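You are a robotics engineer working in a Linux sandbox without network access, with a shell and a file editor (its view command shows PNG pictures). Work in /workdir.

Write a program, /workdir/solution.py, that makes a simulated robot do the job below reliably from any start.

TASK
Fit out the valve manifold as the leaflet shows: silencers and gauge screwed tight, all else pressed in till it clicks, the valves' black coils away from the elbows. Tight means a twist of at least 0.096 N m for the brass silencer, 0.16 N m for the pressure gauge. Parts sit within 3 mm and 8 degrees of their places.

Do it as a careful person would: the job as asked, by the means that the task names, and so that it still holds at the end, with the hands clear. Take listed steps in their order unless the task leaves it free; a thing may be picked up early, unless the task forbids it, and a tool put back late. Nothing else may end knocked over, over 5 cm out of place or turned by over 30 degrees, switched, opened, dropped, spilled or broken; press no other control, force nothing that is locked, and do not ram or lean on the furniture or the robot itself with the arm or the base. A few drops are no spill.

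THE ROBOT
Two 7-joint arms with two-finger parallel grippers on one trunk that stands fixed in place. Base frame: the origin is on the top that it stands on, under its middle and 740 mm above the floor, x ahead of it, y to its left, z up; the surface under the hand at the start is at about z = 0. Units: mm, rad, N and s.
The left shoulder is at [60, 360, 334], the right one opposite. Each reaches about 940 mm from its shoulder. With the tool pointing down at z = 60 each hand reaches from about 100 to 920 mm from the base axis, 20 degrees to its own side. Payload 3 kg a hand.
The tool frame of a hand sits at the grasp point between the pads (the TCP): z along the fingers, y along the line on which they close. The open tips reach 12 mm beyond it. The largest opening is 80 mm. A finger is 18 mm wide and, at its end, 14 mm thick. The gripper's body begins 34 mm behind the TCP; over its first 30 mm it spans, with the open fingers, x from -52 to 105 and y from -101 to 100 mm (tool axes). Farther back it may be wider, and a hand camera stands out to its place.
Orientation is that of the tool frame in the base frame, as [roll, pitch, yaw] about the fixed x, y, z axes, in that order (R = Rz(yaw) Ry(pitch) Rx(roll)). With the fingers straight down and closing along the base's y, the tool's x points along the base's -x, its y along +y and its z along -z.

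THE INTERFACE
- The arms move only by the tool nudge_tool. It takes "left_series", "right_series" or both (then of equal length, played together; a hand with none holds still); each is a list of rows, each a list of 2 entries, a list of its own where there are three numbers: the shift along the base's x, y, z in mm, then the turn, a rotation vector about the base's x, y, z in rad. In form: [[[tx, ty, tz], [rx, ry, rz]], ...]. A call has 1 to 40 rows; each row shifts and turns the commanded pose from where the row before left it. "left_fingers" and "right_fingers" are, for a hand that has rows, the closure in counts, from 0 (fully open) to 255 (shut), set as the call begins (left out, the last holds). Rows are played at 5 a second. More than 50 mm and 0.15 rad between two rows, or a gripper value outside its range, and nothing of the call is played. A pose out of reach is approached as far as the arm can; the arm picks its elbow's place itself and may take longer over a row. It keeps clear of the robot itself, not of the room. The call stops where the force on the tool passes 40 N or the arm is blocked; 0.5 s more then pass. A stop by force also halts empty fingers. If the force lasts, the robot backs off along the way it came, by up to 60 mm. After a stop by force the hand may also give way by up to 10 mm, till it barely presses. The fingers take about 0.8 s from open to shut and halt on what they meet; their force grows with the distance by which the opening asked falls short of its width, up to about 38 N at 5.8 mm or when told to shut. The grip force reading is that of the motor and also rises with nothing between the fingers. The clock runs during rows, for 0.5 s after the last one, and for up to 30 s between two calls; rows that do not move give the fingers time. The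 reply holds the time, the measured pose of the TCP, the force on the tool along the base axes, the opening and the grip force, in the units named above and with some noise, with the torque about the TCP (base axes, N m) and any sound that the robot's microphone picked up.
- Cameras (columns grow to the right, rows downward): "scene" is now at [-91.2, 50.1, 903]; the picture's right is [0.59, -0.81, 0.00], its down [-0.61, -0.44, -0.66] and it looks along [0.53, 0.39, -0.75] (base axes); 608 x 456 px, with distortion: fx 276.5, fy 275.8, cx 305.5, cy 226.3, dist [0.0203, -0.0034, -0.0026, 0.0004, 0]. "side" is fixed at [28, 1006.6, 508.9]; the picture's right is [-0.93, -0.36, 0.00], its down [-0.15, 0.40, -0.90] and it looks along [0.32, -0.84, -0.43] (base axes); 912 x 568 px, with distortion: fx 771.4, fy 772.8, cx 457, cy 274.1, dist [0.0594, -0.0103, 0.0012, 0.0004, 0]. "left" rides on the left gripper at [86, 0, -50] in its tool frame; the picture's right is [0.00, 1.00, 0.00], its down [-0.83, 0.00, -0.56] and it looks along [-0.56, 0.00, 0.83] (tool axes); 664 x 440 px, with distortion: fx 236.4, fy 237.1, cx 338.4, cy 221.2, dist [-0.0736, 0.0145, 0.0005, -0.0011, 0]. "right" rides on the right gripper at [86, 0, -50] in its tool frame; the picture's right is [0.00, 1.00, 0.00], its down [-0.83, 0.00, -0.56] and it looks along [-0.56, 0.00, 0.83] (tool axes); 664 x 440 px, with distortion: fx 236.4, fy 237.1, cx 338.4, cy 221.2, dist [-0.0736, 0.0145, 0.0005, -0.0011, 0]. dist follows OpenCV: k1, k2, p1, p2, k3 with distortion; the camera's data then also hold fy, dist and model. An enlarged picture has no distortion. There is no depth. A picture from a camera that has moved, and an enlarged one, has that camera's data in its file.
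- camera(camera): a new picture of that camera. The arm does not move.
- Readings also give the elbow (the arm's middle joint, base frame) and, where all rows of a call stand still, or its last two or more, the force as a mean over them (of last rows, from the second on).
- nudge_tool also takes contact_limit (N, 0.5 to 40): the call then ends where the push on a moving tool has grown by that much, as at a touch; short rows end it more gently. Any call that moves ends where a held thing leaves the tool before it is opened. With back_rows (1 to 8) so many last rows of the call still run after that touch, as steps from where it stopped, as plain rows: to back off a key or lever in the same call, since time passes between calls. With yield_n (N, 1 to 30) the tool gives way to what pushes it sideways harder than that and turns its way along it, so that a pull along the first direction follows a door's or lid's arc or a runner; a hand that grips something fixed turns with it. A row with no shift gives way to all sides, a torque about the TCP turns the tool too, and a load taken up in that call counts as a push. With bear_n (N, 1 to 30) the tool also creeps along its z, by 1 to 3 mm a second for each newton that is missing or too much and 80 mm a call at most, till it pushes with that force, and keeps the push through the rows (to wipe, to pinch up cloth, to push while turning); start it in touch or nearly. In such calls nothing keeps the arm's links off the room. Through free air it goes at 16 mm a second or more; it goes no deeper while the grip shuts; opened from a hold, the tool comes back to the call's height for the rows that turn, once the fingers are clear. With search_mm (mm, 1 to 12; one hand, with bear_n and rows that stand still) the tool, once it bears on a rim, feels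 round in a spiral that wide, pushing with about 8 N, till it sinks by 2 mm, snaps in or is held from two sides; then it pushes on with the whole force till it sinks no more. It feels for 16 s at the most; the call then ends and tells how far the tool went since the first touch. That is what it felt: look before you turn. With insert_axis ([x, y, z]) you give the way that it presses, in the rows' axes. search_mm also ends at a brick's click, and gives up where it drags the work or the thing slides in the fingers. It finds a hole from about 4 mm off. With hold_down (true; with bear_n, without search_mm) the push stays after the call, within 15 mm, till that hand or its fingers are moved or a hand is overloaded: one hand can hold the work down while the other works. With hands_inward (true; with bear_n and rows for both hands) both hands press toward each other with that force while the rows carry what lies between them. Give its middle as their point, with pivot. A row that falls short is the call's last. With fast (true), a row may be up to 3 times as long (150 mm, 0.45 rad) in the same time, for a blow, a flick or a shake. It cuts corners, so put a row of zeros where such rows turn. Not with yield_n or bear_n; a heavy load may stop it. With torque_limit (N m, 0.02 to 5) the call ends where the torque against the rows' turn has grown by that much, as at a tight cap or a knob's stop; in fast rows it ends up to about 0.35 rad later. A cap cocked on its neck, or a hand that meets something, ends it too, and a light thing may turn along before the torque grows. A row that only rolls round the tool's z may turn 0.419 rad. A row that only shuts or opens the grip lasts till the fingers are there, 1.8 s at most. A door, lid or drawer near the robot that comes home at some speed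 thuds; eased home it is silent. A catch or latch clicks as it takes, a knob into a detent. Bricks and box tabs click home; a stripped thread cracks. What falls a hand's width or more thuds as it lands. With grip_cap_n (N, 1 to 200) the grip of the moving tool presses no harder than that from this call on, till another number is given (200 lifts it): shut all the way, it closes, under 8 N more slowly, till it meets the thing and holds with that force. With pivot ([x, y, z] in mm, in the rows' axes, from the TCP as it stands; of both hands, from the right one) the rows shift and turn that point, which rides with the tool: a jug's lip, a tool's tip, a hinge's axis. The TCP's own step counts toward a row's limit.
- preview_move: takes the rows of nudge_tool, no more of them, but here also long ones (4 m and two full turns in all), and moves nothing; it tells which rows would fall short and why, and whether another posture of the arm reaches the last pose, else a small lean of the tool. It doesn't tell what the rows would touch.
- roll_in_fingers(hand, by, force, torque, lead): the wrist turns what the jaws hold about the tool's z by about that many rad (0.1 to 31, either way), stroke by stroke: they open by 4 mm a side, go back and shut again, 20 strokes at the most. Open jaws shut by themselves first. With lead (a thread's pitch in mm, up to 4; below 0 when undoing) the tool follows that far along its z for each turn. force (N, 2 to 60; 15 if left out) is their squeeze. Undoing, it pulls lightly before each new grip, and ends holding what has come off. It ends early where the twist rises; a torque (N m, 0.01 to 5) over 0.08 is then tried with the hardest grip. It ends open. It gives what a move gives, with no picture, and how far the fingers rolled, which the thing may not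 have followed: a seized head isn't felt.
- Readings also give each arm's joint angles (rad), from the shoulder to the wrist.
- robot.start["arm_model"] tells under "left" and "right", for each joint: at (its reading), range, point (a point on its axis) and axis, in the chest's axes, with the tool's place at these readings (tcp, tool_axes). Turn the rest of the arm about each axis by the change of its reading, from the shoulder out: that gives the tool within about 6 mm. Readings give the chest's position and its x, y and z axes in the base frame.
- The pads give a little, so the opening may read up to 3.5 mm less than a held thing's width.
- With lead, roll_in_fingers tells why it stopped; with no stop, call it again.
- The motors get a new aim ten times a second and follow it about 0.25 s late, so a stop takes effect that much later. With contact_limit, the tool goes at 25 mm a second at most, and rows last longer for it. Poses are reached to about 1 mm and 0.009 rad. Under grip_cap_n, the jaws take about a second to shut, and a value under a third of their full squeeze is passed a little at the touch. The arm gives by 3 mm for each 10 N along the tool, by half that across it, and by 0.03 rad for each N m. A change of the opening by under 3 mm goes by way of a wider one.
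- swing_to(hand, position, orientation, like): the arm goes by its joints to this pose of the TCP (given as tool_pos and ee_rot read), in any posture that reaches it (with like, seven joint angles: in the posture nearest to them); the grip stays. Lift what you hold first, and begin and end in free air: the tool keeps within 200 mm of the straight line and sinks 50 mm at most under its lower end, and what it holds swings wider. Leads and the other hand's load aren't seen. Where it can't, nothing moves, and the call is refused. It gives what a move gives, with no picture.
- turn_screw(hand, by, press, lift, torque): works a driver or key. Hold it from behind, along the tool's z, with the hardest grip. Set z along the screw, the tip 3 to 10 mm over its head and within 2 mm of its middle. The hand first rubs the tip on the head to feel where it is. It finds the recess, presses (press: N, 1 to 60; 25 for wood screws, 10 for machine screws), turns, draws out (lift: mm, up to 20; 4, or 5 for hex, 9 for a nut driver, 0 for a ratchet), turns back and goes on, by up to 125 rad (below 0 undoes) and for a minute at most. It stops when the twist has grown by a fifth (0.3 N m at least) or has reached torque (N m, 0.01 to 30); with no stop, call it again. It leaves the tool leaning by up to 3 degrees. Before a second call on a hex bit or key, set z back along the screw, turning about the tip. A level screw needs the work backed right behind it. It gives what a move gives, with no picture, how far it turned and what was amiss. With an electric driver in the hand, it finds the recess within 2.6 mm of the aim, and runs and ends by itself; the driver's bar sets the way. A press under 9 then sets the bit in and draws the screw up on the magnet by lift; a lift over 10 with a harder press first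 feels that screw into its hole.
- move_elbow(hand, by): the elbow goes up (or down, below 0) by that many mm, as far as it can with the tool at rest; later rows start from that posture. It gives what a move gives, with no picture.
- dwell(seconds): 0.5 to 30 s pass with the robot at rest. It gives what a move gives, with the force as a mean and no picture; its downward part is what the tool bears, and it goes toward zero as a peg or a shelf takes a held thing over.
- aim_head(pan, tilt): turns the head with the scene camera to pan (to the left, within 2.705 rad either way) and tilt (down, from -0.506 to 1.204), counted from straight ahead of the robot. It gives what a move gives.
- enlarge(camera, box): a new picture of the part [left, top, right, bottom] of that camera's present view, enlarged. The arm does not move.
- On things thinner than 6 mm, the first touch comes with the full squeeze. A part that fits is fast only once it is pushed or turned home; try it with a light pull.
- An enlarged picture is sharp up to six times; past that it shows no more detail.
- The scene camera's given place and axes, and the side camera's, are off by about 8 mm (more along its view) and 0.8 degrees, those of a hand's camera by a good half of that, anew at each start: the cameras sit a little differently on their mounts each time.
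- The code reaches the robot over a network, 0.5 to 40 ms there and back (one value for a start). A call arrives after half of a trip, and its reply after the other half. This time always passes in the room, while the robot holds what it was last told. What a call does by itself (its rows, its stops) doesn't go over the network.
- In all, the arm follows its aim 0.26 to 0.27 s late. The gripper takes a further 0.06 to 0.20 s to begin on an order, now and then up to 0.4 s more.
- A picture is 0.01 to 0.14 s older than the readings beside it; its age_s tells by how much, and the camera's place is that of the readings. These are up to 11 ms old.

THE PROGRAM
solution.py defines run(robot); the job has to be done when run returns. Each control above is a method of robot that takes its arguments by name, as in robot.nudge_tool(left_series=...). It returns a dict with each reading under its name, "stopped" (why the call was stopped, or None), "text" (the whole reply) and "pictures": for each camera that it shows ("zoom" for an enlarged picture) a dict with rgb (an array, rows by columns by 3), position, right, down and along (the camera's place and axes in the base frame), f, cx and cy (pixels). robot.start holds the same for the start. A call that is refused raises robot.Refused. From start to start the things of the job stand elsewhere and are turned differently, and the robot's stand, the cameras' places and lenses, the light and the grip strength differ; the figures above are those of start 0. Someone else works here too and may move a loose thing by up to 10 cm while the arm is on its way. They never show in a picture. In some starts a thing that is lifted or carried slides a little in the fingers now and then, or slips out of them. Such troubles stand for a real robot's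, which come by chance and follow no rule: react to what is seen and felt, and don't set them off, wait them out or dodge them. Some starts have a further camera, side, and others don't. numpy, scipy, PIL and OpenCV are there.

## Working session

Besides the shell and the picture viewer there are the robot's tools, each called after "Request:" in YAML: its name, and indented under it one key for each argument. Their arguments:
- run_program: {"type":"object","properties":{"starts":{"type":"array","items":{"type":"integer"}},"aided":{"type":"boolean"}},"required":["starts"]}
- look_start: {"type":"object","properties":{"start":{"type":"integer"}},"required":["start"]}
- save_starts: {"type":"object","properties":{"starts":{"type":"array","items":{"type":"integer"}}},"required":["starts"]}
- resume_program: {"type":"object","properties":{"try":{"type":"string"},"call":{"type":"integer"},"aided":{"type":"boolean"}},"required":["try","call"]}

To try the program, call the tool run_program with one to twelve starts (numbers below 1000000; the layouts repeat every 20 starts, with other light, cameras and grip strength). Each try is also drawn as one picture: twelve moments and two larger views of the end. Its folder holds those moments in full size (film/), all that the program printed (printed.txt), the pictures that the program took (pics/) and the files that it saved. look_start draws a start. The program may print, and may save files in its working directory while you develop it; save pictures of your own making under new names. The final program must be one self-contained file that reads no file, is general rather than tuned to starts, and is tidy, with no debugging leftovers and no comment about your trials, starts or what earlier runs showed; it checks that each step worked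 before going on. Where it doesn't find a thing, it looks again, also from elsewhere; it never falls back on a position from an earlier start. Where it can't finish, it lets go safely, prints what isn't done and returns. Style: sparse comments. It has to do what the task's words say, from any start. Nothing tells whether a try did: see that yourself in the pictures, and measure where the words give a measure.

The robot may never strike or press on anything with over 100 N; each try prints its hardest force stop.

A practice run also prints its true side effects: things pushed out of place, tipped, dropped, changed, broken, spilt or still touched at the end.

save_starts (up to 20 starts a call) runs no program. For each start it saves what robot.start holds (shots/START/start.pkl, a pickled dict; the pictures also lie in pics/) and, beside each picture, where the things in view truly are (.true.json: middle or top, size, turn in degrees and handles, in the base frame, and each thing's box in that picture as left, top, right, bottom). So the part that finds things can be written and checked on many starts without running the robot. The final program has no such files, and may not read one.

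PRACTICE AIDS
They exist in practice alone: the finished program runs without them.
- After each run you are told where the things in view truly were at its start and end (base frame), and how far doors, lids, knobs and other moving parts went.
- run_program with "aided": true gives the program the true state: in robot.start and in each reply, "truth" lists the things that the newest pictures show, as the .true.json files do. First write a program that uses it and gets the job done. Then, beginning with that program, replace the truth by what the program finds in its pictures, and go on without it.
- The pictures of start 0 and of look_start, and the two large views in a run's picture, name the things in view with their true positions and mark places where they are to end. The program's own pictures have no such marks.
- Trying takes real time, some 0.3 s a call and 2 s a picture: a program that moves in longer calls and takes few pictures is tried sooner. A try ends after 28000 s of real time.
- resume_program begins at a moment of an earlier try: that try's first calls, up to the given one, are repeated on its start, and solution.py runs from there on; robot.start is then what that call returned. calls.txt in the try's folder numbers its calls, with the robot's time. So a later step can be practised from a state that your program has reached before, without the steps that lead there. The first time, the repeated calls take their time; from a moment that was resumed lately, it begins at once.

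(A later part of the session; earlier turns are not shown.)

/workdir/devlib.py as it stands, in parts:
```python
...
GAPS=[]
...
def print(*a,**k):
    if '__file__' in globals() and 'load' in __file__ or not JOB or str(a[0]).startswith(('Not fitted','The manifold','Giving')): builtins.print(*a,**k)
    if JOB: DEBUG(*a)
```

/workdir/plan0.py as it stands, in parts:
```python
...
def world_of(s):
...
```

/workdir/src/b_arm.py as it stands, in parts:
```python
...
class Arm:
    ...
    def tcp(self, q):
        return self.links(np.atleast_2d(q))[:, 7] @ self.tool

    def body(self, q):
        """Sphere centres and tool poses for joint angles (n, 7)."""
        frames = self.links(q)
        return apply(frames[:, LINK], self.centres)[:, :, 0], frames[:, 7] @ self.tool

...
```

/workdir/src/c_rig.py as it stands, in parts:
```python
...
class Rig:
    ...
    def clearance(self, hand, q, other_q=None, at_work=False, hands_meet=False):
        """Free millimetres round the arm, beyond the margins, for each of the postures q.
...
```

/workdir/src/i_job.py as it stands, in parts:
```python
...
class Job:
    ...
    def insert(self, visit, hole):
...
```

```bash
cd /workdir && cat src/h_plan.py
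```

```text
# ---------------------------------------------------------------- ways to take a part, pass it on and put it in

# A grip is the tool's pose in the part's frame, with the width between the pads.
Grip = collections.namedtuple("Grip", "pose width")
# A path leads from free air to the work.
Visit = collections.namedtuple("Visit", "cost hand grip opening path", defaults=(None,) * 4)
NO_WAY = Visit(np.inf)


def first(option):
    return option[0]


def cheapest(options):
    return min(options, key=first)


def coaxial(grip):
    return tilt_of(grip.pose) < 4 and np.hypot(*grip.pose[:2, 3]) < 1.8


def tilt_of(poses):
    return np.degrees(np.arccos(np.clip(-poses[..., 2, 2], -1, 1)))


def drawn_back(T, by):
    return T @ pose(np.multiply.outer(by, -Z))


def off_the_bench(tools, width):
    """How far the hands at these poses must draw back for their tips to clear the bench."""
    lowest = tools[..., 2, 3] - np.abs(tools[..., 2, :3]) @ [9, width / 2 + 19, 12]
    return np.maximum(1.6 - lowest, 0) / np.abs(tools[..., 2, 2])


def grips(kind, T, steepest):
    """The grips that take a part at T from above, each with a cost."""
    up = T[2, :3]
    level = np.degrees(np.arctan2(*(up if abs(up[2]) < 0.99 else T[0, :3])[1::-1]))
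    found = []
    for axis, low, high, extra in kind.holds:
        middle, size = np.add(low, high) / 2, np.subtract(high, low)
        if axis is None:
            yaws = [level + a for a in range(0, 360, 15)] + [0, 180] * (kind.repeat == 360)
            frames, width = [turn(Z, yaw) for yaw in yaws], size[0]
            contacts = middle + np.outer(np.arange(0.5, size[2]) - size[2] / 2, Z)
        else:
            frames = [np.array([np.roll(axis, 1), way, np.cross(np.roll(axis, 1), way)]).T for way in (axis, -axis)]
            width = size @ axis
            contacts = middle + np.array(list(itertools.product(*(
                np.arange(1, s, 2) - s / 2 if across else [0] for s, across in zip(size, axis == 0)))))
        for R in (frame @ turn(Y, angle) for frame in frames for angle in range(0, 360, 15)):
            if -up @ R[:, 2] < np.cos(np.radians(steepest)) or abs(up @ R[:, 1]) > 0.55:
                continue
            x, _, z = ((contacts - middle) @ R).T
            steps = np.arange(-5, 6) * (2.5 if axis is None else 6)
            tcp = np.array(list(itertools.product(steps[np.abs(steps) < np.abs(x).max() + 6], [0], z.min() - 12
                                                  + np.array([4.3, 5.5, 7, 9, 11, 14, 17, 20, 24]))))
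            tcp[:, 2] -= off_the_bench(T @ pose(middle + tcp @ R.T, R), width)
            tcp = np.unique(tcp.round(2), axis=0)
            dx, dz = x - tcp[:, :1], z - tcp[:, 2:]
            pads = (np.abs(dx) < 9) & (dz > -6) & (dz < 12)
            count = np.maximum(pads.sum(1), 1)
            span = count if axis is None else 2 * np.sqrt(count)
            off = np.abs((dx * pads).sum(1)) / count, np.abs(((dz - 3) * pads).sum(1)) / count
            points = (kind.surface - middle) @ R
            wide = points[np.abs(points[:, 1]) > width / 2 + 0.3] - tcp[:, None]
            free = ~((np.abs(wide[..., 0]) < 10.5) & (wide[..., 2] < 13.5)).any(1) & (points[:, 2].min() - tcp[:, 2] > -30)
            places = middle + tcp @ R.T
            costs = (extra + 2.5 * np.maximum(1 - span / 15, 0) + 0.12 * off[0] + 0.08 * off[1]
                     + 0.04 * np.abs((places - kind.middle) @ R[:, 0]) * (axis is not None))
            for k in np.flatnonzero(free & (span > (5.5 if axis is None else 9)) & (off[0] < 5.8) & (off[1] < 5.5)):
                found.append((costs[k], Grip(pose(places[k], R), width)))
    return found


def rough_grips(kind, T):
    """Grips from any side, for tight places; the part may turn as the fingers close on it."""
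    found = []
    for yaw, pitch in itertools.product(range(0, 360, 5), range(-50, 51, 5)):
        R = T[:3, :3].T @ pointing_down(yaw) @ turn(Y, pitch)
        points = (kind.surface - kind.middle) @ R
        for along in kind.radius / 4.5 * np.arange(-2, 3):
            strip = points[np.abs(points[:, 0] - along) < 10.5] - along * X
            tcp = np.array([[along, 0, strip[:, 2].min(initial=0) + depth] for depth in (-3, 3)])
            for z in set((tcp[:, 2] - off_the_bench(T @ pose(kind.middle + tcp @ R.T, R), 0)).round(2)):
                between = strip[strip[:, 2] < z + 13.5]
                if len(between) < 30 or points[:, 2].min() < z - 30:
                    continue
                low, high = between[:, 1].min(), between[:, 1].max()
                touched = np.array([between[np.abs(between[:, 1] - y) < 1].mean(0)[::2] for y in (low, high)])
                if 7 < high - low < 66 and touched[:, 1].max() < z + 9.5:
                    cost = (np.linalg.norm(touched[0] - touched[1]) + np.abs(touched[:, 0]).max() + abs(along) / 3) / 4
                    place = kind.middle + R @ [along, (low + high) / 2, z]
                    found.append((cost, Grip(pose(place, R), 2 * np.ceil((high - low) / 2))))
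    return found


def top_side(kind, grip):
    """The direction in a part that is best put on top, given how it is held."""
    back = -grip.pose[:3, 2]
    if abs(back[2]) > 0.66:
        return Z * np.sign(back[2])
    if kind.repeat < 360:
        return unit(back * [1, 1, 0])
    return Y * np.sign(back[1]) if abs(back[1]) > 0.66 else back


@functools.lru_cache(maxsize=None)
def hand_points(opening):
    return (box_skin(fingers(opening), 3).astype(np.float32),
            np.vstack([box_skin(PALM[[0, 1, 3, 4]], 8), box_skin(PALM[[2, 5, 6, 7]], 16)]).astype(np.float32))


def hands_gap(A, width, B, opening, spacing):
    """The least distance between a hand at A and one that comes straight up to any of the poses B."""
    stations = drawn_back((inverse(A) @ B)[..., None, :, :], np.array([0, 12, 35])).astype(np.float32)
    points = hand_skin(round(opening), spacing) if spacing else box_skin(fingers(opening)[::3], 9)
    return box_distance(apply(stations, points), np.vstack([PALM, fingers(width)]) if spacing else fingers(width)).min(-1)


def pass_gap(held, taken, spacing):
    """The least distance between the hands while one takes over and the other draws back."""
    return np.minimum(hands_gap(held.pose, held.width, taken.pose, taken.width + 9, spacing),
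                      hands_gap(taken.pose, taken.width, held.pose, held.width + 9, spacing))


class Planner:
    """Plans for one part among all the rest. The parts that are given as gone are only supposed to be so."""

    def __init__(self, world, part, hole=None, gone=()):
        self.world, self.rig, self.part, self.kind, self.hole = world, world.rig, part, part.kind, hole
        self.heights = world.base.plus(world.things([part, *gone]))
        self.maps = {by: self.heights.widened(by) for by in (2, 3, 5, 9)}
        self.efforts = {}

    def tightness(self, poses, opening):
        """A cost for how near a hand at each of the poses is to things; infinite where it would touch."""
        tips, palm = hand_points(round(opening * 2) / 2)
        poses, costs = poses.astype(np.float32), np.zeros(len(poses))
        for points, grades in ((tips[::7], [(2, 1.3, np.inf)]), (palm, [(5, 2, np.inf), (9, 5, 1.5)]),
                               (tips, [(2, 1.3, np.inf), (3, 1.3, 1.5), (5, 1.3, 1)])):
            open_still = np.isfinite(costs)
            placed = apply(poses[open_still], points)
            for by, above, cost in grades:
                costs[open_still] += np.where(self.maps[by].headroom(placed) < above, cost, 0)
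        return costs

    def openings(self, poses, widths, margins):
        """For each pose the least cost, and the opening that has it."""
        costs = np.full((len(margins), len(poses)), np.inf)
        for (k, (margin, cost)), width in itertools.product(enumerate(margins), set(widths)):
            which = (widths == width) & (costs.min(0) > cost)
            costs[k, which] = cost + self.tightness(poses[which], width + margin)
        return costs.min(0), widths + np.array(margins)[costs.argmin(0), 0]

    def visit(self, cost, hand, grip, opening, T, loaded):
        """How a hand gets to T, coming down in the plane of its pads."""
        above = shifted(T, 35 * unit(Z - T[2, 1] * T[:3, 1] * (not loaded)))
        load = apply(inverse(grip.pose), self.kind.skin[:None if loaded else 0])
        path = [shifted(above, max(self.rig.too_low(above, opening, load), 12) * Z), above, T]
        key = hand, loaded, (T[:3, :3] * 12).round().astype(int).tobytes(), (T[:3, 3] // 25).tobytes()
        if key not in self.efforts:
            self.efforts[key] = self.rig.reach(hand, path)[0]
        cost += 4 * sum(failed.hand == hand and np.less(gap(failed.path[2], T), (12, 20)).all()
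                        for failed in self.world.mishaps)
        return Visit(cost + 0.6 * self.efforts[key], hand, grip, opening, path)

    def better(self, best, visit):
        """The cheaper visit; as its effort may be that of a similar one, a new one's reach is made sure of."""
        return visit if visit.cost < best.cost and self.rig.reach(visit.hand, visit.path)[1] is not None else best

    # ---- taking

    def picks(self, rough):
        """Grips with room for the fingers, each with its cost and opening, the cheapest first."""
        options = rough_grips(self.kind, self.part.pose) if rough else grips(self.kind, self.part.pose, 47)
        costs, found = zip(*options or [(np.inf, Grip(np.eye(4), 0))])
        poses = self.part.pose @ np.array([grip.pose for grip in found])
        tight, openings = self.openings(poses, np.array([grip.width for grip in found]), ((13, 0), (8, 0.5), (5, 1.8)))
        costs = costs + tight + 0.03 * tilt_of(poses) + 4 * np.abs(poses[:, 2, 1])
        chosen, counts = [], collections.Counter()
        for k in np.argsort(costs)[:np.isfinite(costs).sum()]:
            T, standing = poses[k], self.part.pose[2, 2] > 0.9
            key = T[:3, :3].round(1).tobytes(), standing and T[2, 3] // 3.5
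            if abs(T[2, 1]) > 0.05:
                stations = shifted(T, np.outer([8, 18, 35], unit(Z - T[2, 1] * T[:3, 1])))
                if np.isinf(self.tightness(stations, openings[k])).any():
                    continue
            counts[key] += 1
            if counts[key] <= (1 if standing else 2 if rough else 12):
                chosen.append((costs[k], found[k], openings[k]))
        return chosen

    def plan(self, onward, rough=False):
        """The best way to take the part, given the cost of going on from each hand and grip."""
        best, least = NO_WAY, np.inf
        for cost, grip, opening in self.picks(rough)[:250]:
            if cost + 0.8 * least > best.cost:
                break
            for hand in HANDS:
                visit = self.visit(cost, hand, grip, opening, self.part.pose @ grip.pose, False)
                if visit.cost < best.cost:
                    total = visit.cost + onward(hand, grip)
                    least = min(least, total - cost)
                    best = self.better(best, visit._replace(cost=total))
        return best

    # ---- putting in

    def screwing(self):
        """The grip for screwing the part in, at every yaw."""
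        body = self.kind.corners[0]
        return [Grip(pose((body[:, 2].max() - 7) * Z, pointing_down(yaw)), 2 * body[:, 0].max())
                for yaw in range(0, 360, 15)]

    def room_at_hole(self):
        """Whether the part has room in its hole, and the fingers all round one that is screwed in."""
        seat, turns = self.world.seat(self.hole), self.screwing()
        if self.heights.under(apply(seat, self.kind.surface)).max() > PLATE_HEIGHT + 2:
            return False
        tips = apply(seat @ np.array([grip.pose for grip in turns]), hand_points(1.42 * turns[0].width + 4)[0])
        return not self.kind.torque or self.maps[2].headroom(tips).min() > 1.3

    def seats(self, grip):
        """The grips that are as good as a given one at the hole, each with its cost and the opening to let go."""
        turned = grip.pose[None]
        if self.kind.repeat < 360:
            yaw = np.degrees(np.arctan2(grip.pose[1, 1], grip.pose[0, 1]))
            turned = pose(R=np.array([turn(Z, a - yaw) for a in range(0, 360, 30)])) @ grip.pose
        costs, openings = self.openings(self.world.seat(self.hole) @ turned, np.full(len(turned), grip.width),
                                        ((9, 0), (4.5, 0.5)))
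        costs += 0.04 * tilt_of(grip.pose) + 4 * (self.kind.torque > 0 and not coaxial(grip))
        return [(costs[k], Grip(turned[k], grip.width), openings[k])
                for k in np.argsort(costs)[:np.isfinite(costs).sum()]]

    def seating(self, hand, grip):
        """How a hand puts the part into its hole."""
        best = NO_WAY
        for cost, turned, opening in self.seats(grip) if tilt_of(grip.pose) < 33 else []:
            if cost + 0.3 < best.cost:
                T = self.world.seat(self.hole) @ turned.pose
                best = self.better(best, self.visit(cost, hand, turned, opening, T, True))
        return best

    def takings(self):
        """The grips with which there is room to put the part in: their costs with and without the seat's."""
        found, counts = [], collections.Counter()
        for cost, grip in sorted(grips(self.kind, self.world.seat(self.hole), 32), key=first):
            if self.kind.repeat == 360 or grip.pose[1, 1] > 0.999:
                key = grip.pose[:3, :3].round(1).tobytes()
                counts[key] += 1
                if counts[key] <= 20:
                    found += [(cost + more, cost, grip) for more, _, _ in self.seats(grip)[:1]]
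        return sorted(found, key=first)

    def passing(self, hand, held):
        """The grip with which the other hand takes the part over, and the cost of that and of putting it in."""
        options = self.takings
        if self.kind.repeat < 360:
            yaw = np.degrees(np.arctan2(held.pose[1, 1], held.pose[0, 1]))
            options = [(rank, cost, Grip(pose(R=turn(Z, yaw + a)) @ grip.pose, grip.width))
                       for rank, cost, grip in options[:25] for a in range(0, 360, 30)]
        options = [option for option in options if option[2].pose[:3, 2] @ held.pose[:3, 2] < 0.4]
        gaps = np.zeros(len(options))
        for width in {grip.width for _, _, grip in options}:
            which = [k for k, option in enumerate(options) if option[2].width == width]
            gaps[which] = pass_gap(held, Grip(np.array([options[k][2].pose for k in which]), width), 0)
        ranked = sorted(((rank + 0.4 * max(5 - free, 0), cost + 0.4 * max(5 - free, 0), grip)
                         for (rank, cost, grip), free in zip(options, gaps) if free > 2.2), key=first)
        best = NO_WAY
        for rank, cost, grip in ranked[:30]:
            if rank + 4 < best.cost and pass_gap(held, grip, 20) > 2.2 and pass_gap(held, grip, 4) > 2.2:
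                best = cheapest([best, Visit(3 + cost + self.seating(OTHER[hand], grip).cost, OTHER[hand], grip)])
        return best

    def meeting(self, giver, held, taken):
        """Where the hands meet: the giver's visit and the taker's."""
        taker = OTHER[giver]
        left, right = (grip.pose for grip in ((held, taken) if giver == "left" else (taken, held)))
        across = unit(right[:3, 2] - left[:3, 2])
        up = -left[:3, 2] - right[:3, 2] + 0.05 * left[:3, 0]
        ahead = unit(np.cross(across, up))
        square = np.array([ahead, across, np.cross(ahead, across)])
        options = []
        for x, y, z, yaw, pitch in itertools.product((330, 400), (-60, 60), (150, 220), (0, 35, -35), range(0, 360, 30)):
            R = turn(Z, yaw) @ turn(Y, pitch) @ square
            T = pose([x, y, z] - R @ self.kind.middle, R)
            tilts = tilt_of(T @ np.array([held.pose, taken.pose]))
            if tilts.max() < 100:
                options.append((z / 80 + abs(yaw) / 70 + tilts.sum() / 90 + RNG.random() * 0.5, T))
        best, load = (NO_WAY, NO_WAY), apply(inverse(held.pose), self.kind.skin)
        for cost, T in sorted(options, key=first):
            give, take = drawn_back(T @ held.pose, np.array([0, 35, 70])), drawn_back(T @ taken.pose, np.array([70, 35, 0]))
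            if cost + 1.5 > best[0].cost:
                break
            if self.rig.too_low(give[0], held.width, load) > -5 or self.rig.too_low(take[-1], taken.width + 9) > -5:
                continue
            effort, q = self.rig.reach(giver, give)
            if cost + effort < best[0].cost:
                more = self.rig.reach(taker, take, q, hands_meet=True)[0]
                if cost + effort + more < best[0].cost:
                    best = (Visit(cost + effort + more, giver, held, held.width + 9, give),
                            Visit(more, taker, taken, taken.width + 9, take))
        return best

    def fastening(self):
        """How a hand gets at the part in its hole: round it to screw it in, or shut on its top to press it."""
        if self.kind.torque:
            options = [(grip, grip.width + 10) for grip in self.screwing()]
        else:
            body = self.kind.corners[0]
            top = np.r_[body.mean(0)[:2], body[:, 2].max() + 12]
            options = [(Grip(pose(top, pointing_down(yaw)), 0), 0) for yaw in (0, 180)]
        upright = pose(self.part.pose[:3, 3], self.world.plate[:3, :3])
        visits = [self.visit(self.tightness(upright @ grip.pose[None], opening)[0] + 2 * self.part.tries[hand],
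                             hand, grip, opening, upright @ grip.pose, False)
                  for grip, opening in options for hand in HANDS]
        return functools.reduce(self.better, sorted(visits, key=first), NO_WAY)

    # ---- putting down

    def putting(self, hand, grip, up):
        """How a hand puts the part down, with its direction up on top, on a bare spot that both hands reach."""
        stance = Rotation.align_vectors([Z], [up])[0].as_matrix()
        tips = apply(pose(R=stance) @ grip.pose, hand_points(round(grip.width + 10))[0])
        z = max(-(self.kind.hull @ up).min(), 1.6 - tips[:, 2].min())
        best = NO_WAY
        for cost, spot in self.spots:
            if cost + 0.5 > best.cost:
                break
            turns = np.array([turn(Z, yaw) @ stance for yaw in range(0, 360, 30)])
            poses = pose(spot + z * Z - turns @ self.kind.middle * [1, 1, 0], turns) @ grip.pose
            for T, tight in zip(poses, self.tightness(poses, grip.width + 10)):
                if cost + tight < best.cost:
                    best = self.better(best, self.visit(cost + tight, hand, grip, grip.width + 10, T, True))
        return best

    def spots(self):
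        free = ndimage.distance_transform_edt((self.heights.grid < 1) & (self.world.bare.grid > 0))[::10, ::10]
        places = np.dstack([*np.indices(free.shape) * 10 + Heights.CORNER[:, None, None], np.zeros(free.shape)])
        costs = np.where(free > self.kind.radius + 3, np.maximum(65 - free, 0) / 10, np.inf)
        for arm in self.rig.arms.values():
            costs += np.maximum(np.abs(np.linalg.norm((places - arm.shoulder)[..., :2], axis=2) - 510) - 200, 0) / 30
        costs += np.maximum(110 - np.linalg.norm(places - self.world.site - 100 * Y * np.clip(
            (places[..., 1:2] - self.world.site[1]) / 100, -1, 1), axis=2), 0) / 15
        costs += np.maximum(260 - places[..., 0], 0) / 50
        found = []
        while len(found) < 5 and np.isfinite(costs.min()):
            spot = places.reshape(-1, 3)[costs.argmin()]
            found.append((costs.min(), spot))
            costs[np.linalg.norm(places - spot, axis=2) < 45] = np.inf
        return found

    # ---- all together

    @property
    def detour(self):
        """The cost of putting the part down and taking it anew."""
        return 11 + 6 * self.part.moves

    def onward(self, hand, grip):
        """The cost of getting the part into its hole from a grip, by the best of the three ways."""
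        cost = self.seating(hand, grip).cost
        if cost > 6:
            cost = min(cost, self.passing(hand, grip).cost)
        return min(cost, self.detour)

    def fetching(self):
        """The best way to take the part, for its hole or, without one, to put it aside; and whether it is rough."""
        if self.hole is None:
            exact = self.plan(lambda *_: self.detour)
        elif self.room_at_hole() and self.takings:
            exact = self.plan(self.onward)
        else:
            return NO_WAY, False
        rough = self.plan(lambda *_: self.detour + 2, True) if exact.cost > self.detour + 5 else NO_WAY
        return (rough, True) if rough.cost < exact.cost else (exact, False)
```

```bash
cd /workdir && cat src/i_job.py; cat devlib.py; cat ed.py; cat dg
```

```text
# ---------------------------------------------------------------- the job

def unspun(kind, T, like):
    """The pose T of a round part, turned about its axis to match another."""
    if kind.repeat == 360:
        return T
    return T @ pose(R=turn(Z, np.degrees(angle_about(T[:3, 2], T[:3, 0], like[:3, 0]))))


class Job:
    """One part at a time is held: by this hand, with this grip."""

    def __init__(self, robot):
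        self.rig = Rig(robot)
        self.world = World(self.rig)
        self.part = self.hand = self.grip = self.lay_up = self.lost = self.visit = None
        self.setbacks = 0

    def work(self):
        for attempt in range(3):
            with contextlib.suppress(Trouble):
                self.world.begin()
                break
        else:
            raise Hopeless("the manifold could not be measured")
        for _ in range(3):
            for kind, hole in STEPS:
                self.fit(kind, hole)
            if self.review():
                return

    def fit(self, kind, hole):
        """One step of the leaflet, from whatever state it is in."""
        for _ in range(30):
            standing = self.world.occupant(hole)
            if standing and standing.fast:
                return
            try:
                self.visit = None
                if self.part:
                    self.carry_on(hole)
                elif self.lost is not None:
                    point, self.lost = self.lost, None
                    self.world.look_round(point)
                elif standing:
                    self.fasten(standing)
                else:
                    self.fetch(kind, hole)
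            except Trouble as trouble:
                print(f"{kind.name}: {trouble}")
                SAY("TROUBLE", trouble)  # DEV
                self.recover()
        raise Hopeless(f"the {kind.name} could not be fitted")

    def recover(self):
        """A part that is gone will be looked for; one that gives trouble twice will be put down."""
        if self.visit:
            self.world.mishaps.append(self.visit)
        if not self.part:
            return
        self.rig.set_fingers(self.hand, 0)
        self.setbacks += 1
        if self.rig.opening(self.hand) < 3:
            self.lost = self.rig.tool(self.hand)[:3, 3] * [1, 1, 0]
            self.world.parts.remove(self.part)
            self.release(30)
        elif self.setbacks > 1 and self.lay_up is None:
            self.lay_up = top_side(self.part.kind, self.grip)

    def approach(self, visit, empty):
        """Brings a hand to the beginning of its path, with the other one out of the way."""
        self.visit = visit
        self.rig.park(OTHER[visit.hand])
        if empty:
            self.rig.set_fingers(visit.hand, visit.opening)
        self.rig.arrive(visit.hand, visit.path)

    # ---- holding

    def held_pose(self):
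        return self.rig.tool(self.hand) @ inverse(self.grip.pose)

    def hold(self, part, hand, grip):
        self.part, self.hand, self.grip, part.pose = part, hand, grip, None
        self.rig.loads = {hand: apply(inverse(grip.pose), part.kind.skin), OTHER[hand]: np.zeros((0, 3))}

    def release(self, opening):
        self.rig.loads[self.hand] = np.zeros((0, 3))
        self.part, self.lay_up, self.setbacks = None, None, 0
        self.rig.set_fingers(self.hand, opening)

    def measure(self, hands=()):
        """Finds how the part sits in the fingers; gives by how many mm and degrees that has changed."""
        kind, expected = self.part.kind, self.held_pose()
        if self.rig.opening(self.hand) < 3:
            raise Trouble("the part has slipped out of the fingers")
        TAG[0] = "held"  # DEV
        sights = [self.world.sight(self.rig.picture(hand, kind.centre(expected), 120)) for hand in (self.hand, *hands)]
        T, merit = fit_held(kind, expected, sights, self.rig.tool(self.hand))
        SAY("held", describe(kind, T), merit, self.rig.opening(self.hand))  # DEV
        if merit < 0.7:
            raise Trouble("the part is not seen clearly in the fingers")
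        T = unspun(kind, T, expected)
        self.hold(self.part, self.hand, Grip(inverse(T) @ self.rig.tool(self.hand), self.grip.width))
        return gap(expected, T)

    def descend(self, visit):
        """Follows a visit's path down with empty fingers and shuts them."""
        rig, hand = self.rig, visit.hand
        rig.move(hand, visit.path[1], contact_limit=6)
        for _ in range(2):
            if gap(rig.tool(hand), visit.path[1])[0] < 38 and gap(rig.tool(hand), visit.path[2])[0] > 2:
                rig.move(hand, visit.path[2], speed=4, rest=1, contact_limit=4)
        if gap(rig.tool(hand), visit.path[2])[0] > 3:
            rig.move(hand, visit.path[0])
            raise Trouble("the fingers met something")
        rig.set_fingers(hand, 0)

    # ---- taking

    def fetch(self, kind, hole):
        """Takes the handiest part of a kind, or else a part that is in its way."""
        world = self.world
        world.complete(kind)
        visit, rough, part = min(((*Planner(world, part, hole).fetching(), part) for part in world.loose(kind)),
                                 key=lambda option: option[0].cost)
        if visit.hand:
            return self.pick(part, visit, rough)
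        for part in world.loose(kind):
            places = np.array([kind.centre(part.pose), world.seat(hole)[:3, 3]])
            near = sorted((other for other in world.loose() if other is not part),
                          key=lambda other: distances(apply(other.pose, other.kind.skin), places).min())
            for count, other in enumerate(near[:4], 1):
                if Planner(world, part, hole, near[:count]).fetching()[0].hand:
                    visit, rough = Planner(world, other).fetching()
                    if visit.hand:
                        return self.pick(other, visit, rough, aside=True)
        for part in world.loose(kind):
            world.inspect(part)
        raise Trouble("there is no room for the hand")

    def pick(self, part, visit, rough, aside=False):
        rig, world, hand, kind = self.rig, self.world, visit.hand, part.kind
        SAY("pick", describe(kind, part.pose), hand, visit.cost, visit.grip.width, visit.opening, tilt_of(visit.path[2]), rough, aside)  # DEV
        self.approach(visit, True)
        TAG[0] = "hover"  # DEV
        seen = world.sight(rig.picture(hand, kind.centre(part.pose), 130), [part])
        T, merit = mark(kind, part.pose, [seen], stiffness=(1, 1, 3, 3, 3, 1))
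        SAY(" hover", merit, local(part.pose, T, np.eye(3)))  # DEV
        if (merit < 0.95 or gap(T, part.pose)[0] > 2) and not part.doubted:
            return self.check(part)
        try:
            self.descend(visit)
        except Trouble:
            self.check(part)
            raise
        if rig.opening(hand) < 3:
            rig.set_fingers(hand, visit.opening)
            rig.move(hand, visit.path[0])
            self.check(part)
            raise Trouble("the fingers shut on nothing")
        up, width = part.pose[2, :3], rig.opening(hand) + 1
        self.hold(part, hand, Grip(inverse(part.pose) @ rig.tool(hand), width if rough else visit.grip.width))
        world.update()
        if rough or aside:
            self.lay_up = up if rough else top_side(kind, self.grip)
        rig.go(hand, visit.path[1], speed=8)
        rig.go(hand, shifted(visit.path[1], max(rig.too_low(visit.path[1], width, rig.loads[hand]), 0) * Z))
        self.measure()

    def check(self, part):
        """Has another close look at a loose part, which may have been moved."""
        before = part.pose
        if self.world.inspect(part):
            part.doubted = gap(before, unspun(part.kind, part.pose, before))[0] < 2
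        else:
            self.lost = part.kind.centre(before) * [1, 1, 0]

    # ---- the three ways on

    def carry_on(self, hole):
        planner = Planner(self.world, self.part, hole)
        if self.lay_up is None:
            seating = planner.seating(self.hand, self.grip)
            passing = planner.passing(self.hand, self.grip) if seating.cost > 6 else NO_WAY
            SAY("onward", seating.cost, passing.cost)  # DEV
            if seating.cost <= min(passing.cost, planner.detour):
                return self.insert(seating, hole)
            if passing.cost <= planner.detour:
                give, take = planner.meeting(self.hand, self.grip, passing.grip)
                if give.hand:
                    return self.hand_over(give, take)
            self.lay_up = top_side(self.part.kind, self.grip)
        self.put_down(planner.putting(self.hand, self.grip, self.lay_up))

    def put_down(self, visit):
        rig, part, hand = self.rig, self.part, self.hand
        if not visit.hand:
            raise Trouble("no place to put the part down")
        SAY("put", visit.cost, visit.path[2][:3, 3])  # DEV
        self.approach(visit, False)
        rig.move(hand, visit.path[1], contact_limit=6)
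        if gap(rig.tool(hand), visit.path[1])[0] < 5:
            rig.move(hand, shifted(visit.path[2], -1.5 * Z), speed=3, rest=1, contact_limit=3)
        if rig.opening(hand) < 3:
            raise Trouble("the part has slipped out of the fingers")
        rig.move(hand, rig.tool(hand))
        part.pose, part.moves, part.doubted = self.held_pose(), part.moves + 1, False
        self.release(max(visit.opening, rig.opening(hand) + 10))
        self.world.update()
        rig.move(hand, visit.path[1], speed=8)
        self.check(part)

    def hand_over(self, give, take):
        rig, giver, taker = self.rig, give.hand, take.hand
        SAY("pass", give.cost, take.grip.width, take.grip.pose[:3, 3], take.grip.pose[:3, 2])  # DEV
        self.approach(give, False)
        rig.set_fingers(taker, take.opening)
        try:
            rig.arrive(taker, take.path, hands_meet=True)
            self.measure([taker])
            if pass_gap(self.grip, take.grip, 4) < 1:
                raise Trouble("the part has slid in the fingers")
            self.descend(take._replace(path=drawn_back(self.held_pose() @ take.grip.pose, np.array([70, 35, 0]))))
            SAY(" taken", rig.opening(taker), rig.force(taker))  # DEV
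            if abs(rig.opening(taker) + 1 - take.grip.width) > 4:
                rig.set_fingers(taker, take.opening)
                rig.move(taker, take.path[0])
                raise Trouble("the other hand did not get hold of the part")
            grip = Grip(inverse(self.held_pose()) @ rig.tool(taker), take.grip.width)
            rig.set_fingers(giver, give.opening)
            self.hold(self.part, taker, grip)
            rig.move(giver, drawn_back(rig.tool(giver), 70), speed=8)
            self.measure([giver])
        finally:
            rig.park(OTHER[self.hand])

    def insert(self, visit, hole):
        rig, part, hand, kind = self.rig, self.part, self.hand, self.part.kind
        SAY("insert", hand, visit.cost, visit.opening, tilt_of(visit.path[2]), visit.grip.pose[:3, 3])  # DEV
        self.approach(visit, False)
        rig.go(hand, visit.path[1])
        moved, turned = self.measure()
        if moved > 2.5 or turned > 4:
            return
        seat = unspun(kind, self.world.seat(hole), self.held_pose())
        T = seat @ self.grip.pose
        rig.go(hand, shifted(T, (kind.stem + 4) * Z), speed=8, rest=2)
        rig.clicked = False
        self.set_in(T)
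        if not kind.torque:
            self.press(hand, T[2, 3], 23)
        fast = coaxial(self.grip) and self.screw(hand, kind) if kind.torque else rig.clicked
        part.pose, part.hole = seat, hole
        self.release(max(visit.opening, rig.opening(hand)))
        self.confirm(part, hand, fast)

    def set_in(self, T):
        """Lowers the held part till its stem is in the hole; T is the tool's pose with the part seated."""
        rig, hand, kind = self.rig, self.hand, self.part.kind

        def sunk():
            return kind.stem - (rig.tool(hand)[2, 3] - T[2, 3])

        rig.move(hand, shifted(T, 4 * Z), speed=1.5, contact_limit=4)
        SAY(" lowered", sunk(), rig.force(hand))  # DEV
        if kind.torque or sunk() < 4:
            rig.nudge(hand, np.zeros(3), rest=10, bear_n=8, search_mm=4, insert_axis=[0, 0, -1])
            SAY(" searched", sunk(), rig.force(hand), local(T, rig.tool(hand), np.eye(3)))  # DEV
        if rig.opening(hand) < 3 or sunk() < (1.5 if kind.torque else 4):
            rig.nudge(hand, 35 * Z, speed=8)
            raise Trouble("the part did not go into its hole")

    def press(self, hand, height, force):
        """Presses down towards the tool's height with the part seated, and eases off again."""
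        rig = self.rig
        if not rig.clicked:
            rig.nudge(hand, (height - 0.4 * force - rig.aims[hand][2, 3]) * Z, speed=1,
                      contact_limit=float(np.clip(force - rig.force(hand)[2], 5, force)))
        SAY(" pressed", rig.force(hand), rig.tool(hand)[2, 3] - height, rig.clicked)  # DEV
        rig.move(hand, rig.tool(hand), rest=1)

    def screw(self, hand, kind):
        """Rolls a part home; whether it came up tight."""
        for _ in range(10):
            stopped = self.rig.roll(hand, by=31, force=15, torque=1.3 * kind.torque, lead=kind.lead)
            if stopped:
                return "rose to the torque" in stopped
        return False

    # ---- in the hole

    def confirm(self, part, hand, fast):
        """Lifts the hand and looks how the part stands in its hole."""
        self.rig.nudge(hand, 45 * Z, speed=8)
        TAG[0] = "judge"  # DEV
        self.judge(part, fast, [self.rig.picture(hand, part.kind.centre(part.pose), 130)])

    def judge(self, part, fast, views):
        """A part counts as fast only if it is also seen to sit right; if it isn't seen, it counts as loose."""
        world, kind, seat = self.world, part.kind, self.world.seat(part.hole)
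        starts = [seat @ pose(up * Z, turn(Z, yaw)) for up in (0, 3, 6) for yaw in (0, 20, -20)]
        for close in (False, True):
            if close:
                views = [world.close_view(part, [])]
                views.append(world.close_view(part, views))
            sights = [world.sight(view, [part]) for view in views]
            T, merit = max((mark(kind, T, sights, stiffness=(20, 20, 0.3, 10, 10, 0.3)) for T in starts),
                           key=lambda fitted: fitted[1])
            high, turned = T[2, 3] - seat[2, 3], gap(seat, unspun(kind, T, seat))[1]
            SAY(" judged", describe(kind, T), merit, high, turned, fast)  # DEV
            right = merit > 0.9 and high < 1.6 and turned < 5
            if right:
                break
        part.pose, part.fast = T, fast and right
        if not right and not kind.torque and turned > 5 or merit < 0.9:
            part.hole = None
            self.check(part)
        world.update()

    def fasten(self, part):
        """Screws tight, or presses in with the fingertips, a part that stands in its hole."""
        rig, kind = self.rig, part.kind
        visit = Planner(self.world, part, part.hole).fastening()
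        if not visit.hand:
            raise Trouble("there is no room to fasten it")
        hand = visit.hand
        SAY("fasten", describe(kind, part.pose), hand, visit.cost)  # DEV
        part.tries[hand] += 1
        self.approach(visit, True)
        if kind.torque:
            self.descend(visit)
            fast = self.screw(hand, kind)
            rig.set_fingers(hand, visit.opening)
        else:
            rig.clicked = False
            rig.move(hand, shifted(visit.path[2], 2 * Z), speed=8, contact_limit=4)
            self.press(hand, (self.world.seat(part.hole) @ visit.grip.pose)[2, 3], 32)
            fast = rig.clicked or part.tries.total() > 1
        self.confirm(part, hand, fast)

    def review(self):
        """Looks the whole manifold over once more; whether all is in place."""
        rig, world, views = self.rig, self.world, []
        hand = world.hands_for(world.site)[0]
        rig.park(OTHER[hand])
        TAG[0] = "review"  # DEV
        for y, azimuth in itertools.product((60, -40), (150, 300)):
            point = world.plate[:3, 3] + [0, y, 15]
            eyes = np.array([point + direction(azimuth + off, 30) * 230 for off in (0, 30, -30, 60, -60)])
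            with contextlib.suppress(Trouble):
                views.append(rig.look(hand, point, eyes, 230, np.arange(5) / 2))
        for part in [part for part in world.parts if part.fast]:
            with contextlib.suppress(Trouble):
                self.judge(part, True, views)
        return not self.undone()

    def undone(self):
        return [kind.name for kind, hole in STEPS if not getattr(self.world.occupant(hole), "fast", False)]

    def finish(self):
        with contextlib.suppress(Trouble):
            if self.part:
                up = top_side(self.part.kind, self.grip)
                self.put_down(Planner(self.world, self.part).putting(self.hand, self.grip, up))
        for hand in HANDS:
            with contextlib.suppress(Trouble):
                self.rig.park(hand)


def run(robot):
    job = Job(robot)
    JOB.append(job)  # DEV
    try:
        job.work()
    except Hopeless as reason:
        print(f"Giving up: {reason}.")
    finally:  # DEV
        save()  # DEV
    job.finish()
    print("Not fitted: " + ", ".join(job.undone()) if job.undone() else "The manifold is fitted out.")
import pickle,time,json
np.set_printoptions(precision=2,suppress=True,linewidth=200)
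LOG=[]; TAG=["-"]; TRUTH=[None]
def keep(v,tag,**k):
    d={a:b for a,b in v.__dict__.items() if a in('rgb','hand','tool','opening','hands','f','centre','size')}
    d['rgb']=cv2.imencode('.jpg',d['rgb'],[cv2.IMWRITE_JPEG_QUALITY,97,cv2.IMWRITE_JPEG_SAMPLING_FACTOR,cv2.IMWRITE_JPEG_SAMPLING_FACTOR_444])[1]; d.update(tag=tag,**k); LOG.append(d); return v
JOB=[]
def save():
    pickle.dump(LOG,open('log.pkl','wb'))
    if JOB:
        w=JOB[0].world; pickle.dump(dict(mounts=w.rig.mounts,plate=w.plate,tones=w.tones,fixed=[T for _,T in w.fixed or []],parts=[(p.kind.name,p.pose,p.hole,p.fast) for p in w.parts],base=None if w.base is None else w.base.grid.astype(np.float16),bare=None if w.bare is None else w.bare.grid>0,parked=w.rig.parked),open('world.pkl','wb'))
MAN={0:(295,300),1:(245,150),2:(245,150),3:(295,150),4:(245,150),5:(245,150),6:(295,200),7:(295,200),8:(245,250),9:(295,200),10:(245,150),11:(295,250),12:(245,350),13:(245,150),14:(295,150),15:(245,200),16:(245,150),17:(295,150),18:(245,150),19:(245,250)}
LX=[435.0,413.6,496.3,536.5,512.0,454.5,359.7,451.1,441.6,377.6,543.1,457.5,326.3,523.1,515.4,413.7,330.0,530.8,534.2,435.5]
LY=[518,525.1,452.8,307.9,434.7,406.6,396.3,497.9,505.7,496.1,395.2,528.6,473,309.4,338.4,523.9,420.7,305.8,428,511.4]
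def which(robot): return int(np.argmin(np.hypot(np.array(LX)-robot.start['left_tool_pos'][0],np.array(LY)-robot.start['left_tool_pos'][1])))
T0=time.time()
def DEBUG(*a):
    def f(x): return f"{x:.2f}" if isinstance(x,(float,np.floating)) else str(x).replace('np.float64','').replace('np.float32','').replace('array','')
    with open('debug.txt','a') as o: __import__('builtins').print(f"{time.time()-T0:.0f} #{len(LOG)}",*map(f,a),file=o)
def local(A,B,axes):
    d=difference(A,B); return np.r_[d[:3]@axes,np.degrees(d[3:]@axes)].round(1)
LONG={'blue valve':'blue valve','orange valve':'orange valve','green valve':'green valve','blanking module':'blanking module','silencer':'brass silencer','gauge':'pressure gauge','elbow':'elbow connector','plug':'stop plug'}
def describe(kind,T):
    c=kind.centre(T)+(T[:3,0]*1.25 if kind.name=='elbow' else 0); tilt=np.degrees(np.arccos(np.clip(T[2,2],-1,1))); yaw=np.degrees(np.arctan2(T[1,0],T[0,0]))
    out=f"{kind.name} {c.round(1)} t{tilt:.1f} y{yaw:.0f}"
    ts=[t for t in (LOG[-1].get('truth') or [] if LOG else []) if t['name']==LONG[kind.name]]
    if ts:
        t=min(ts,key=lambda t:np.linalg.norm(t['centre']-c)); out+=f" ERR{(c-t['centre']).round(1)} t{t.get('tilt')} y{(t.get('yaw',0)+270)%360-180:.0f}"
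    return out
GAPS=[]
NCALL=[0]
def NOTE(name,args,r):
    NCALL[0]+=1
    extra={k:str(v)[:150] for k,v in r.items() if v is not None and ' times; ' not in k and 'allow a turn' not in k and not k.startswith(('left_','right_','chest','head','text','time','pictures','truth','arm_model'))}
    if extra:
        h='left' if args.get('hand')=='left' or 'left_series' in args else 'right'
        DEBUG("      call",NCALL[0],name,h,r.get(h+'_tool_pos'),r.get(h+'_contact_force'),r.get(h+'_wrist_torque'),r.get(h+'_opening'),extra)
def SAY(*a):
    DEBUG(f"[c{NCALL[0]}]",*a)
import builtins
def print(*a,**k):
    if '__file__' in globals() and 'load' in __file__ or not JOB or str(a[0]).startswith(('Not fitted','The manifold','Giving')): builtins.print(*a,**k)
    if JOB: DEBUG(*a)
def sub(f,a,b,n=1):
    f='/workdir/src/'+{'a':'a_geo','b':'b_arm','c':'c_rig','d':'d0_things','k':'da_kinds','w':'db_world','e':'e_cal','f':'f_find','g':'g_world','h':'h_plan','i':'i_job'}[f]+'.py'
    s=open(f).read(); assert a in s,(f,a); open(f,'w').write(s.replace(a,b,n))
#!/bin/bash
# dg run [from] [count]
grep -v "hints\| times; \|allow a turn.*}$\|swing dev" runs/$1/debug.txt | sed 's/; the commanded pose [^'"'"']*//; s/the force on the tool changed by as much as was asked/LIMIT/' | cut -c1-${W:-200} | tail -n +${2:-1} | head -${3:-60}
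```

```bash
cd /workdir && cat load.py off.py plan0.py mock.py; ls runs; nproc; free -g
```

```text
import os; os.environ.setdefault('OMP_NUM_THREADS','1'); os.environ.setdefault('OPENBLAS_NUM_THREADS','1')
import glob,json,cv2,pickle,sys,time
for f in sorted(glob.glob('/workdir/src/*.py')):
    exec(compile(open(f).read(),f,'exec'))
np.set_printoptions(precision=2,suppress=True,linewidth=200)
exec(open('/workdir/devlib.py').read())
from mont import mont
MOUNTS={h:CAMERA for h in HANDS}
def from_pics(d,hands,mounts=MOUNTS):
    out=[]
    for f,h in zip(sorted(glob.glob(d+'/pics/*_zoom.png')),hands):
        p=json.load(open(f[:-3]+'json')); p['rgb']=cv2.imread(f)[...,::-1].copy()
        v=View(p,h,None,80,mounts); v.tool=pose(p['position'],Rotation.from_matrix(np.array([p['right'],p['down'],p['along']]).T).as_matrix())@inverse(CAMERA); out.append(v)
    return out
def from_log(d,mounts=MOUNTS):
    out=[]
    for e in pickle.load(open(d+'/log.pkl','rb')):
        v=View.__new__(View); v.__dict__.update(e); v.rgb=cv2.imdecode(e['rgb'],1); v.mounts=mounts; v.__dict__.setdefault('hands',[(e.get('opening'),e['tool'])]); out.append(v)
    return out
def bgr(v): return v.rgb[...,::-1].copy()

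def draw(im,v,solid,T,others=(),col=(0,255,0)):
    p,n,m=outline(solid,T,v,3)
    for x,y in v.project(apply(T,p)): cv2.circle(im,(int(x*16),int(y*16)),10,col,-1,cv2.LINE_AA,4)
    return im
def crop(im,v,p,mm,size=300):
    c=v.project(np.array(p,float)); s=v.f/np.linalg.norm(v.pose[:3,3]-p)*mm/size
    return cv2.warpAffine(im,np.array([[s,0,c[0]-s*size/2],[0,s,c[1]-s*size/2]]),(size,size),flags=cv2.INTER_LINEAR|cv2.WARP_INVERSE_MAP)
from tru import *
K={k.name:k for k in KINDS}
class Fake:
    Refused=Exception
    def __init__(s,n): s.start=pickle.load(open(f'shots/{n%20}/start.pkl','rb'))
def world_from(run,pic=-1):
    d='runs/'+run; s=int(run.split('start')[1]); W=pickle.load(open(d+'/world.pkl','rb'))
    rig=Rig(Fake(s)); w=World(rig); rig.mounts.update(W['mounts']); rig.parked=W['parked']; w.plate=W['plate']; w.site=w.plate[:3,3]*[1,1,0]; w.tones=W['tones']
    w.fixed=list(zip([MANIFOLD]+WORKPLACE+[PRINTED]*2+[HOLDER]*2,W['fixed']))
    w.ground=Heights().plus(w.fixed[:1]+w.fixed[-2:]); w.bare=Heights(W['bare'].astype(np.float32))
    for n,T,h,f in W['parts']:
        p=Part(K[n],T); p.hole=h; p.fast=f; w.parts.append(p)
    w.assume(Heights(W['base'].astype(np.float32)))
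    V=from_log(d,rig.mounts); at(rig,V[pic]); return w,V
def at(rig,v):
    rig.state=dict(rig.state)
    for h,q,(o,T) in zip(HANDS,v.q,v.hands):
        rig.state.update({h+'_joint angles':q,h+'_opening':o,h+'_tool_pos':T[:3,3],h+'_ee_rot':Rotation.from_matrix(T[:3,:3]).as_euler('xyz')})
from tru import *
class Fake:
    Refused=Exception
    def __init__(s,n): s.start=pickle.load(open(f'shots/{n%20}/start.pkl','rb'))
def world_of(s):
    rig=Rig(Fake(s)); w=World(rig); m,w.plate=pickle.load(open(f'runs/018_start{s}/cal.pkl','rb')); w.site=w.plate[:3,3]*[1,1,0]
    K={k.name:k for k in KINDS}; w.parts=[Part(K[n],T) for n,T in pickle.load(open(f'near{s}.pkl','rb'))]
    fx=pickle.load(open(f'found{s}.pkl','rb'))[1]
    w.fixed=[(MANIFOLD,w.plate)]+[(x,pose(w.site)) for x in WORKPLACE]+list(zip([PRINTED]*2+[HOLDER]*2,fx))
    C,B=pickle.load(open(f'clut{s}.pkl','rb')); w.bare=Heights(B)
    w.assume(Heights(np.maximum(Heights().plus(w.fixed+[(UNSURVEYED[0],pose(w.site))]).grid,C)))
    for h in HANDS:
        spot=[420,-280 if h=='right' else 640,400]; q=rig.arms[h].postures(pose(spot,pointing_down(0))[None])[1]; rig.parked[h]=q[rig.arms[h].awkwardness(q).argmin()]
    return w
if __name__=='__main__':
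  for s in map(int,sys.argv[1:]):
    w=world_of(s); print('==',s,end=' ')
    for kind,hole in STEPS:
        t0=time.time(); plans=[]
        for p in w.loose(kind):
            P=Planner(w,p,hole); plans.append((*P.fetching(),P))
        v,rough,P=min(plans,key=lambda x:x[0].cost); o=f"{kind.name[:3]} {v.cost:.1f}"
        if v.hand:
            o+=f"{v.hand[0]} w{v.grip.width:.0f}+{v.opening-v.grip.width:.0f} t{tilt_of(v.path[-1]):.0f}"
            if rough: o+=f" ROUGH {P.putting(v.hand,v.grip,P.part.pose[2,:3]).cost:.1f}"
            else:
              a=P.seating(v.hand,v.grip); b=P.passing(v.hand,v.grip) if a.cost>6 else NO_WAY
              if min(a.cost,b.cost)>11: o+=f" PUT {P.putting(v.hand,v.grip,top_side(kind,v.grip)).cost:.1f}"
              elif b.cost<a.cost: o+=f" PASS w{b.grip.width:.0f} z{v.grip.pose[2,3]:.0f}/{b.grip.pose[2,3]:.0f} m{P.meeting(v.hand,v.grip,b.grip)[0].cost:.1f}"
        elif not P.room_at_hole(): o+=" HOLE"
        print(o+f" ({time.time()-t0:.0f}s)",end='; ',flush=True)
        P.part.pose=w.seat(hole); P.part.hole=hole; w.update()
    print()
from plan0 import *
import plan0, load
g=load.__dict__
class Mock:
    Refused=KeyboardInterrupt
    def __init__(s,rig): s.rig=rig; s.start=rig.robot.start; s.st=dict(s.start); s.cmd={h:rig.tool(h) for h in HANDS}; s.want=None
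    def put(s,h,T,q): s.st.update({h+'_joint angles':q,h+'_tool_pos':T[:3,3],h+'_ee_rot':Rotation.from_matrix(T[:3,:3]).as_euler('xyz')}); s.cmd[h]=T
    def rep(s,**k): return {**s.st,'stopped':None,**k}
    def swing_to(s,hand,position,orientation,like): s.put(hand,pose(position,Rotation.from_euler('xyz',orientation).as_matrix()),np.array(like)); return s.rep()
    def nudge_tool(s,**k):
        h='left' if 'left_series' in k else 'right'; T=s.cmd[h]; q=np.array(s.st[h+'_joint angles']); extra={}
        rows=k[h+'_series']
        if k.get('contact_limit',0)>15: rows=rows[:4]; extra['heard']='snap'
        for r in rows:
            T=stepped(T,np.ravel(r)*1.); q1=s.rig.arms[h].follow(T[None],q[None])[0]
            if np.isnan(q1[0]): DEBUG('OUT OF REACH',h,T[:3,3],q)
            else: q=q1
        s.put(h,T,q)
        if h+'_fingers' in k:
            o=80*(1-k[h+'_fingers']/255); s.st[h+'_opening']=o if o>1 else s.want or 0
        return s.rep(**extra)
    def roll_in_fingers(s,**k): return s.rep(stopped='rose to the torque')
    def enlarge(s,camera,box): return {'pictures':{'zoom':s.start['pictures'][camera]}}
g['keep']=lambda *a,**k:None; World.sight=lambda *a:None; g['mark']=lambda k,T,*a,**o:(T,1.5-T[2,3]/1e3-abs(T[1,0])/10); g['fit_held']=lambda k,T,*a:(T,1.5)
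def insp(w,p): w.close_view(p,[]); return True
World.inspect=insp; World.begin=lambda w:None; g['NOTE']=lambda *a:None
od=Job.descend
def de(j,v): j.rig.robot.want=v.grip.width-1; od(j,v)
Job.descend=de
for s in map(int,sys.argv[1:]):
    w=world_of(s); j=Job(w.rig.robot); j.rig=w.rig; j.world=w; w.rig.robot=Mock(w.rig); out=[]; t0=time.time()
    g['DEBUG']=lambda *a:open(f'/tmp/mock{s}.txt','a').write(' '.join(map(str,a))+'\n'); DEBUG=g['DEBUG']; open(f'/tmp/mock{s}.txt','w')
    for h in HANDS: w.rig.robot.put(h,w.rig.arms[h].tcp(w.rig.parked[h])[0],w.rig.parked[h]); w.rig.aims[h]=w.rig.robot.cmd[h]
    w.rig.state=w.rig.robot.rep()
    def say(*a):
        DEBUG(*a)
        if a[0]=='pick': out.append('\n  '[:0]+a[1].split()[0][:3]+a[2][0]+'R'*a[7]+'A'*a[8])
        if a[0] in('pass','put','fasten'): out.append(a[0])
        if a[0]=='TROUBLE': out.append(f'!{a[1]}!')
    g['SAY']=say; g['print']=lambda *a:None
    try: j.work()
    except Hopeless as e: out=out[:40]+[str(e)]
    j.finish(); sys.stdout.write(f"{s} {time.time()-t0:.0f}s {' '.join(out)} {j.undone()}\n"); sys.stdout.flush()
002_start0
003_start0
004_start0
005_start0
006_start2
007_start1
007_start3
008_start0
008_start12
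008_start13
008_start14
008_start2
008_start5
008_start8
008_start9
009_start1
010_start1
011_start1
011_start2
012_start6
013_start10
014_start10
015_start4
016_start12
017_start27
018_start20
018_start21
018_start22
018_start25
018_start28
018_start29
018_start32
018_start33
018_start34
018_start37
019_start10
019_start11
019_start2
019_start6
020_start10
020_start11
020_start2
021_start10
021_start11
021_start2
022_start10
022_start11
022_start16
023_start10
023_start11
024_start10
024_start11
024_start15
024_start2
025_start19
2
               total        used        free      shared  buff/cache   available
Mem:               3           0           3           0           0           3
Swap:              0           0           0
```

View /workdir/start0/pics/000_scene.png

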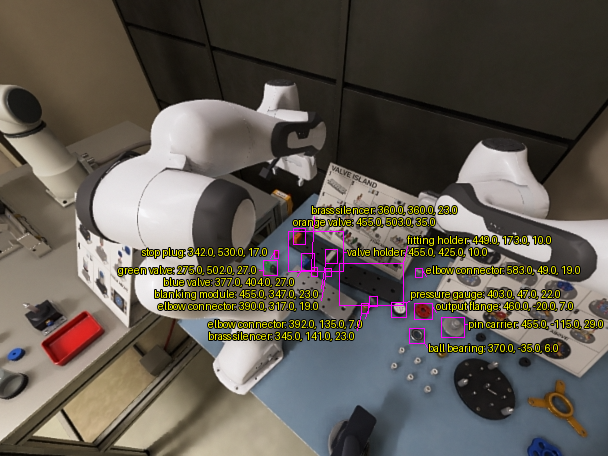

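```bash
cd /workdir && cat x3.py | head -40; cat > /tmp/p.py <<'E'
import sys; sys.path.insert(0,'/workdir')
from plan0 import *
w=world_of(28); rig=w.rig
for h,q in (('left',[0.42,-0.45,0,0.95,0,1.3,0]),('right',[0.1,-0.45,0,0.95,0,1.3,0]),('right',[-0.1,-0.45,0,0.95,0,1.3,0])):
    q=np.array(q); a=rig.arms[h]; print(h,a.tcp(q)[0].round(2), a.low,a.high); c,_=a.body(q[None]); print(c[0].min(0),c[0].max(0))
    print(rig.clearance(h,q[None]),np.array(GAPS).ravel())
E
python3 /tmp/p.py
```

```text
def run(robot):
    ims=[]
    for pan,tilt in ((0.9,-0.3),(-0.7,-0.3),(2.2,0.0),(-2.2,0.0)):
        robot.aim_head(pan=pan,tilt=tilt); ims.append(robot.camera(camera='scene')['pictures']['scene']['rgb'])
    cv2.imwrite('up.png',np.vstack([np.hstack(ims[:2]),np.hstack(ims[2:])])[...,::-1])
left [[  -0.21    0.41    0.89  306.62]
 [   0.09    0.91   -0.4   249.79]
 [  -0.97   -0.     -0.23 1069.61]
 [   0.      0.      0.      1.  ]] [-2.86 -1.73 -2.86  0.1  -2.86 -0.58 -3.65] [2.86 1.73 2.86 3.04 2.86 3.12 2.08]
[-27.05 276.22  33.9 ] [ 140.25  433.32 1126.82]
[183.04] [234.44 278.94 725.22    inf 183.04 268.87 496.32 900.66 614.55]
right [[  -0.23   -0.1     0.97  328.82]
 [  -0.02    1.      0.1  -333.14]
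 [  -0.97    0.     -0.23 1069.57]
 [   0.      0.      0.      1.  ]] [-2.86 -1.73 -2.86  0.1  -2.86 -0.58 -3.65] [2.86 1.73 2.86 3.04 2.86 3.12 2.08]
[ -34.85 -427.76   33.9 ] [ 147.52 -278.56 1126.8 ]
[24.82] [234.47 278.94  24.82    inf 166.15 312.94 773.69 892.63 883.4 ]
right [[  -0.23    0.1     0.97  328.82]
 [   0.02    0.99   -0.1  -387.09]
 [  -0.97    0.     -0.23 1069.57]
 [   0.      0.      0.      1.  ]] [-2.86 -1.73 -2.86  0.1  -2.86 -0.58 -3.65] [2.86 1.73 2.86 3.04 2.86 3.12 2.08]
[ -34.85 -427.76   33.9 ] [ 147.51 -282.5  1126.8 ]
[37.52] [234.47 278.94  37.52    inf 155.82 339.81 757.97 892.63 915.38]
```

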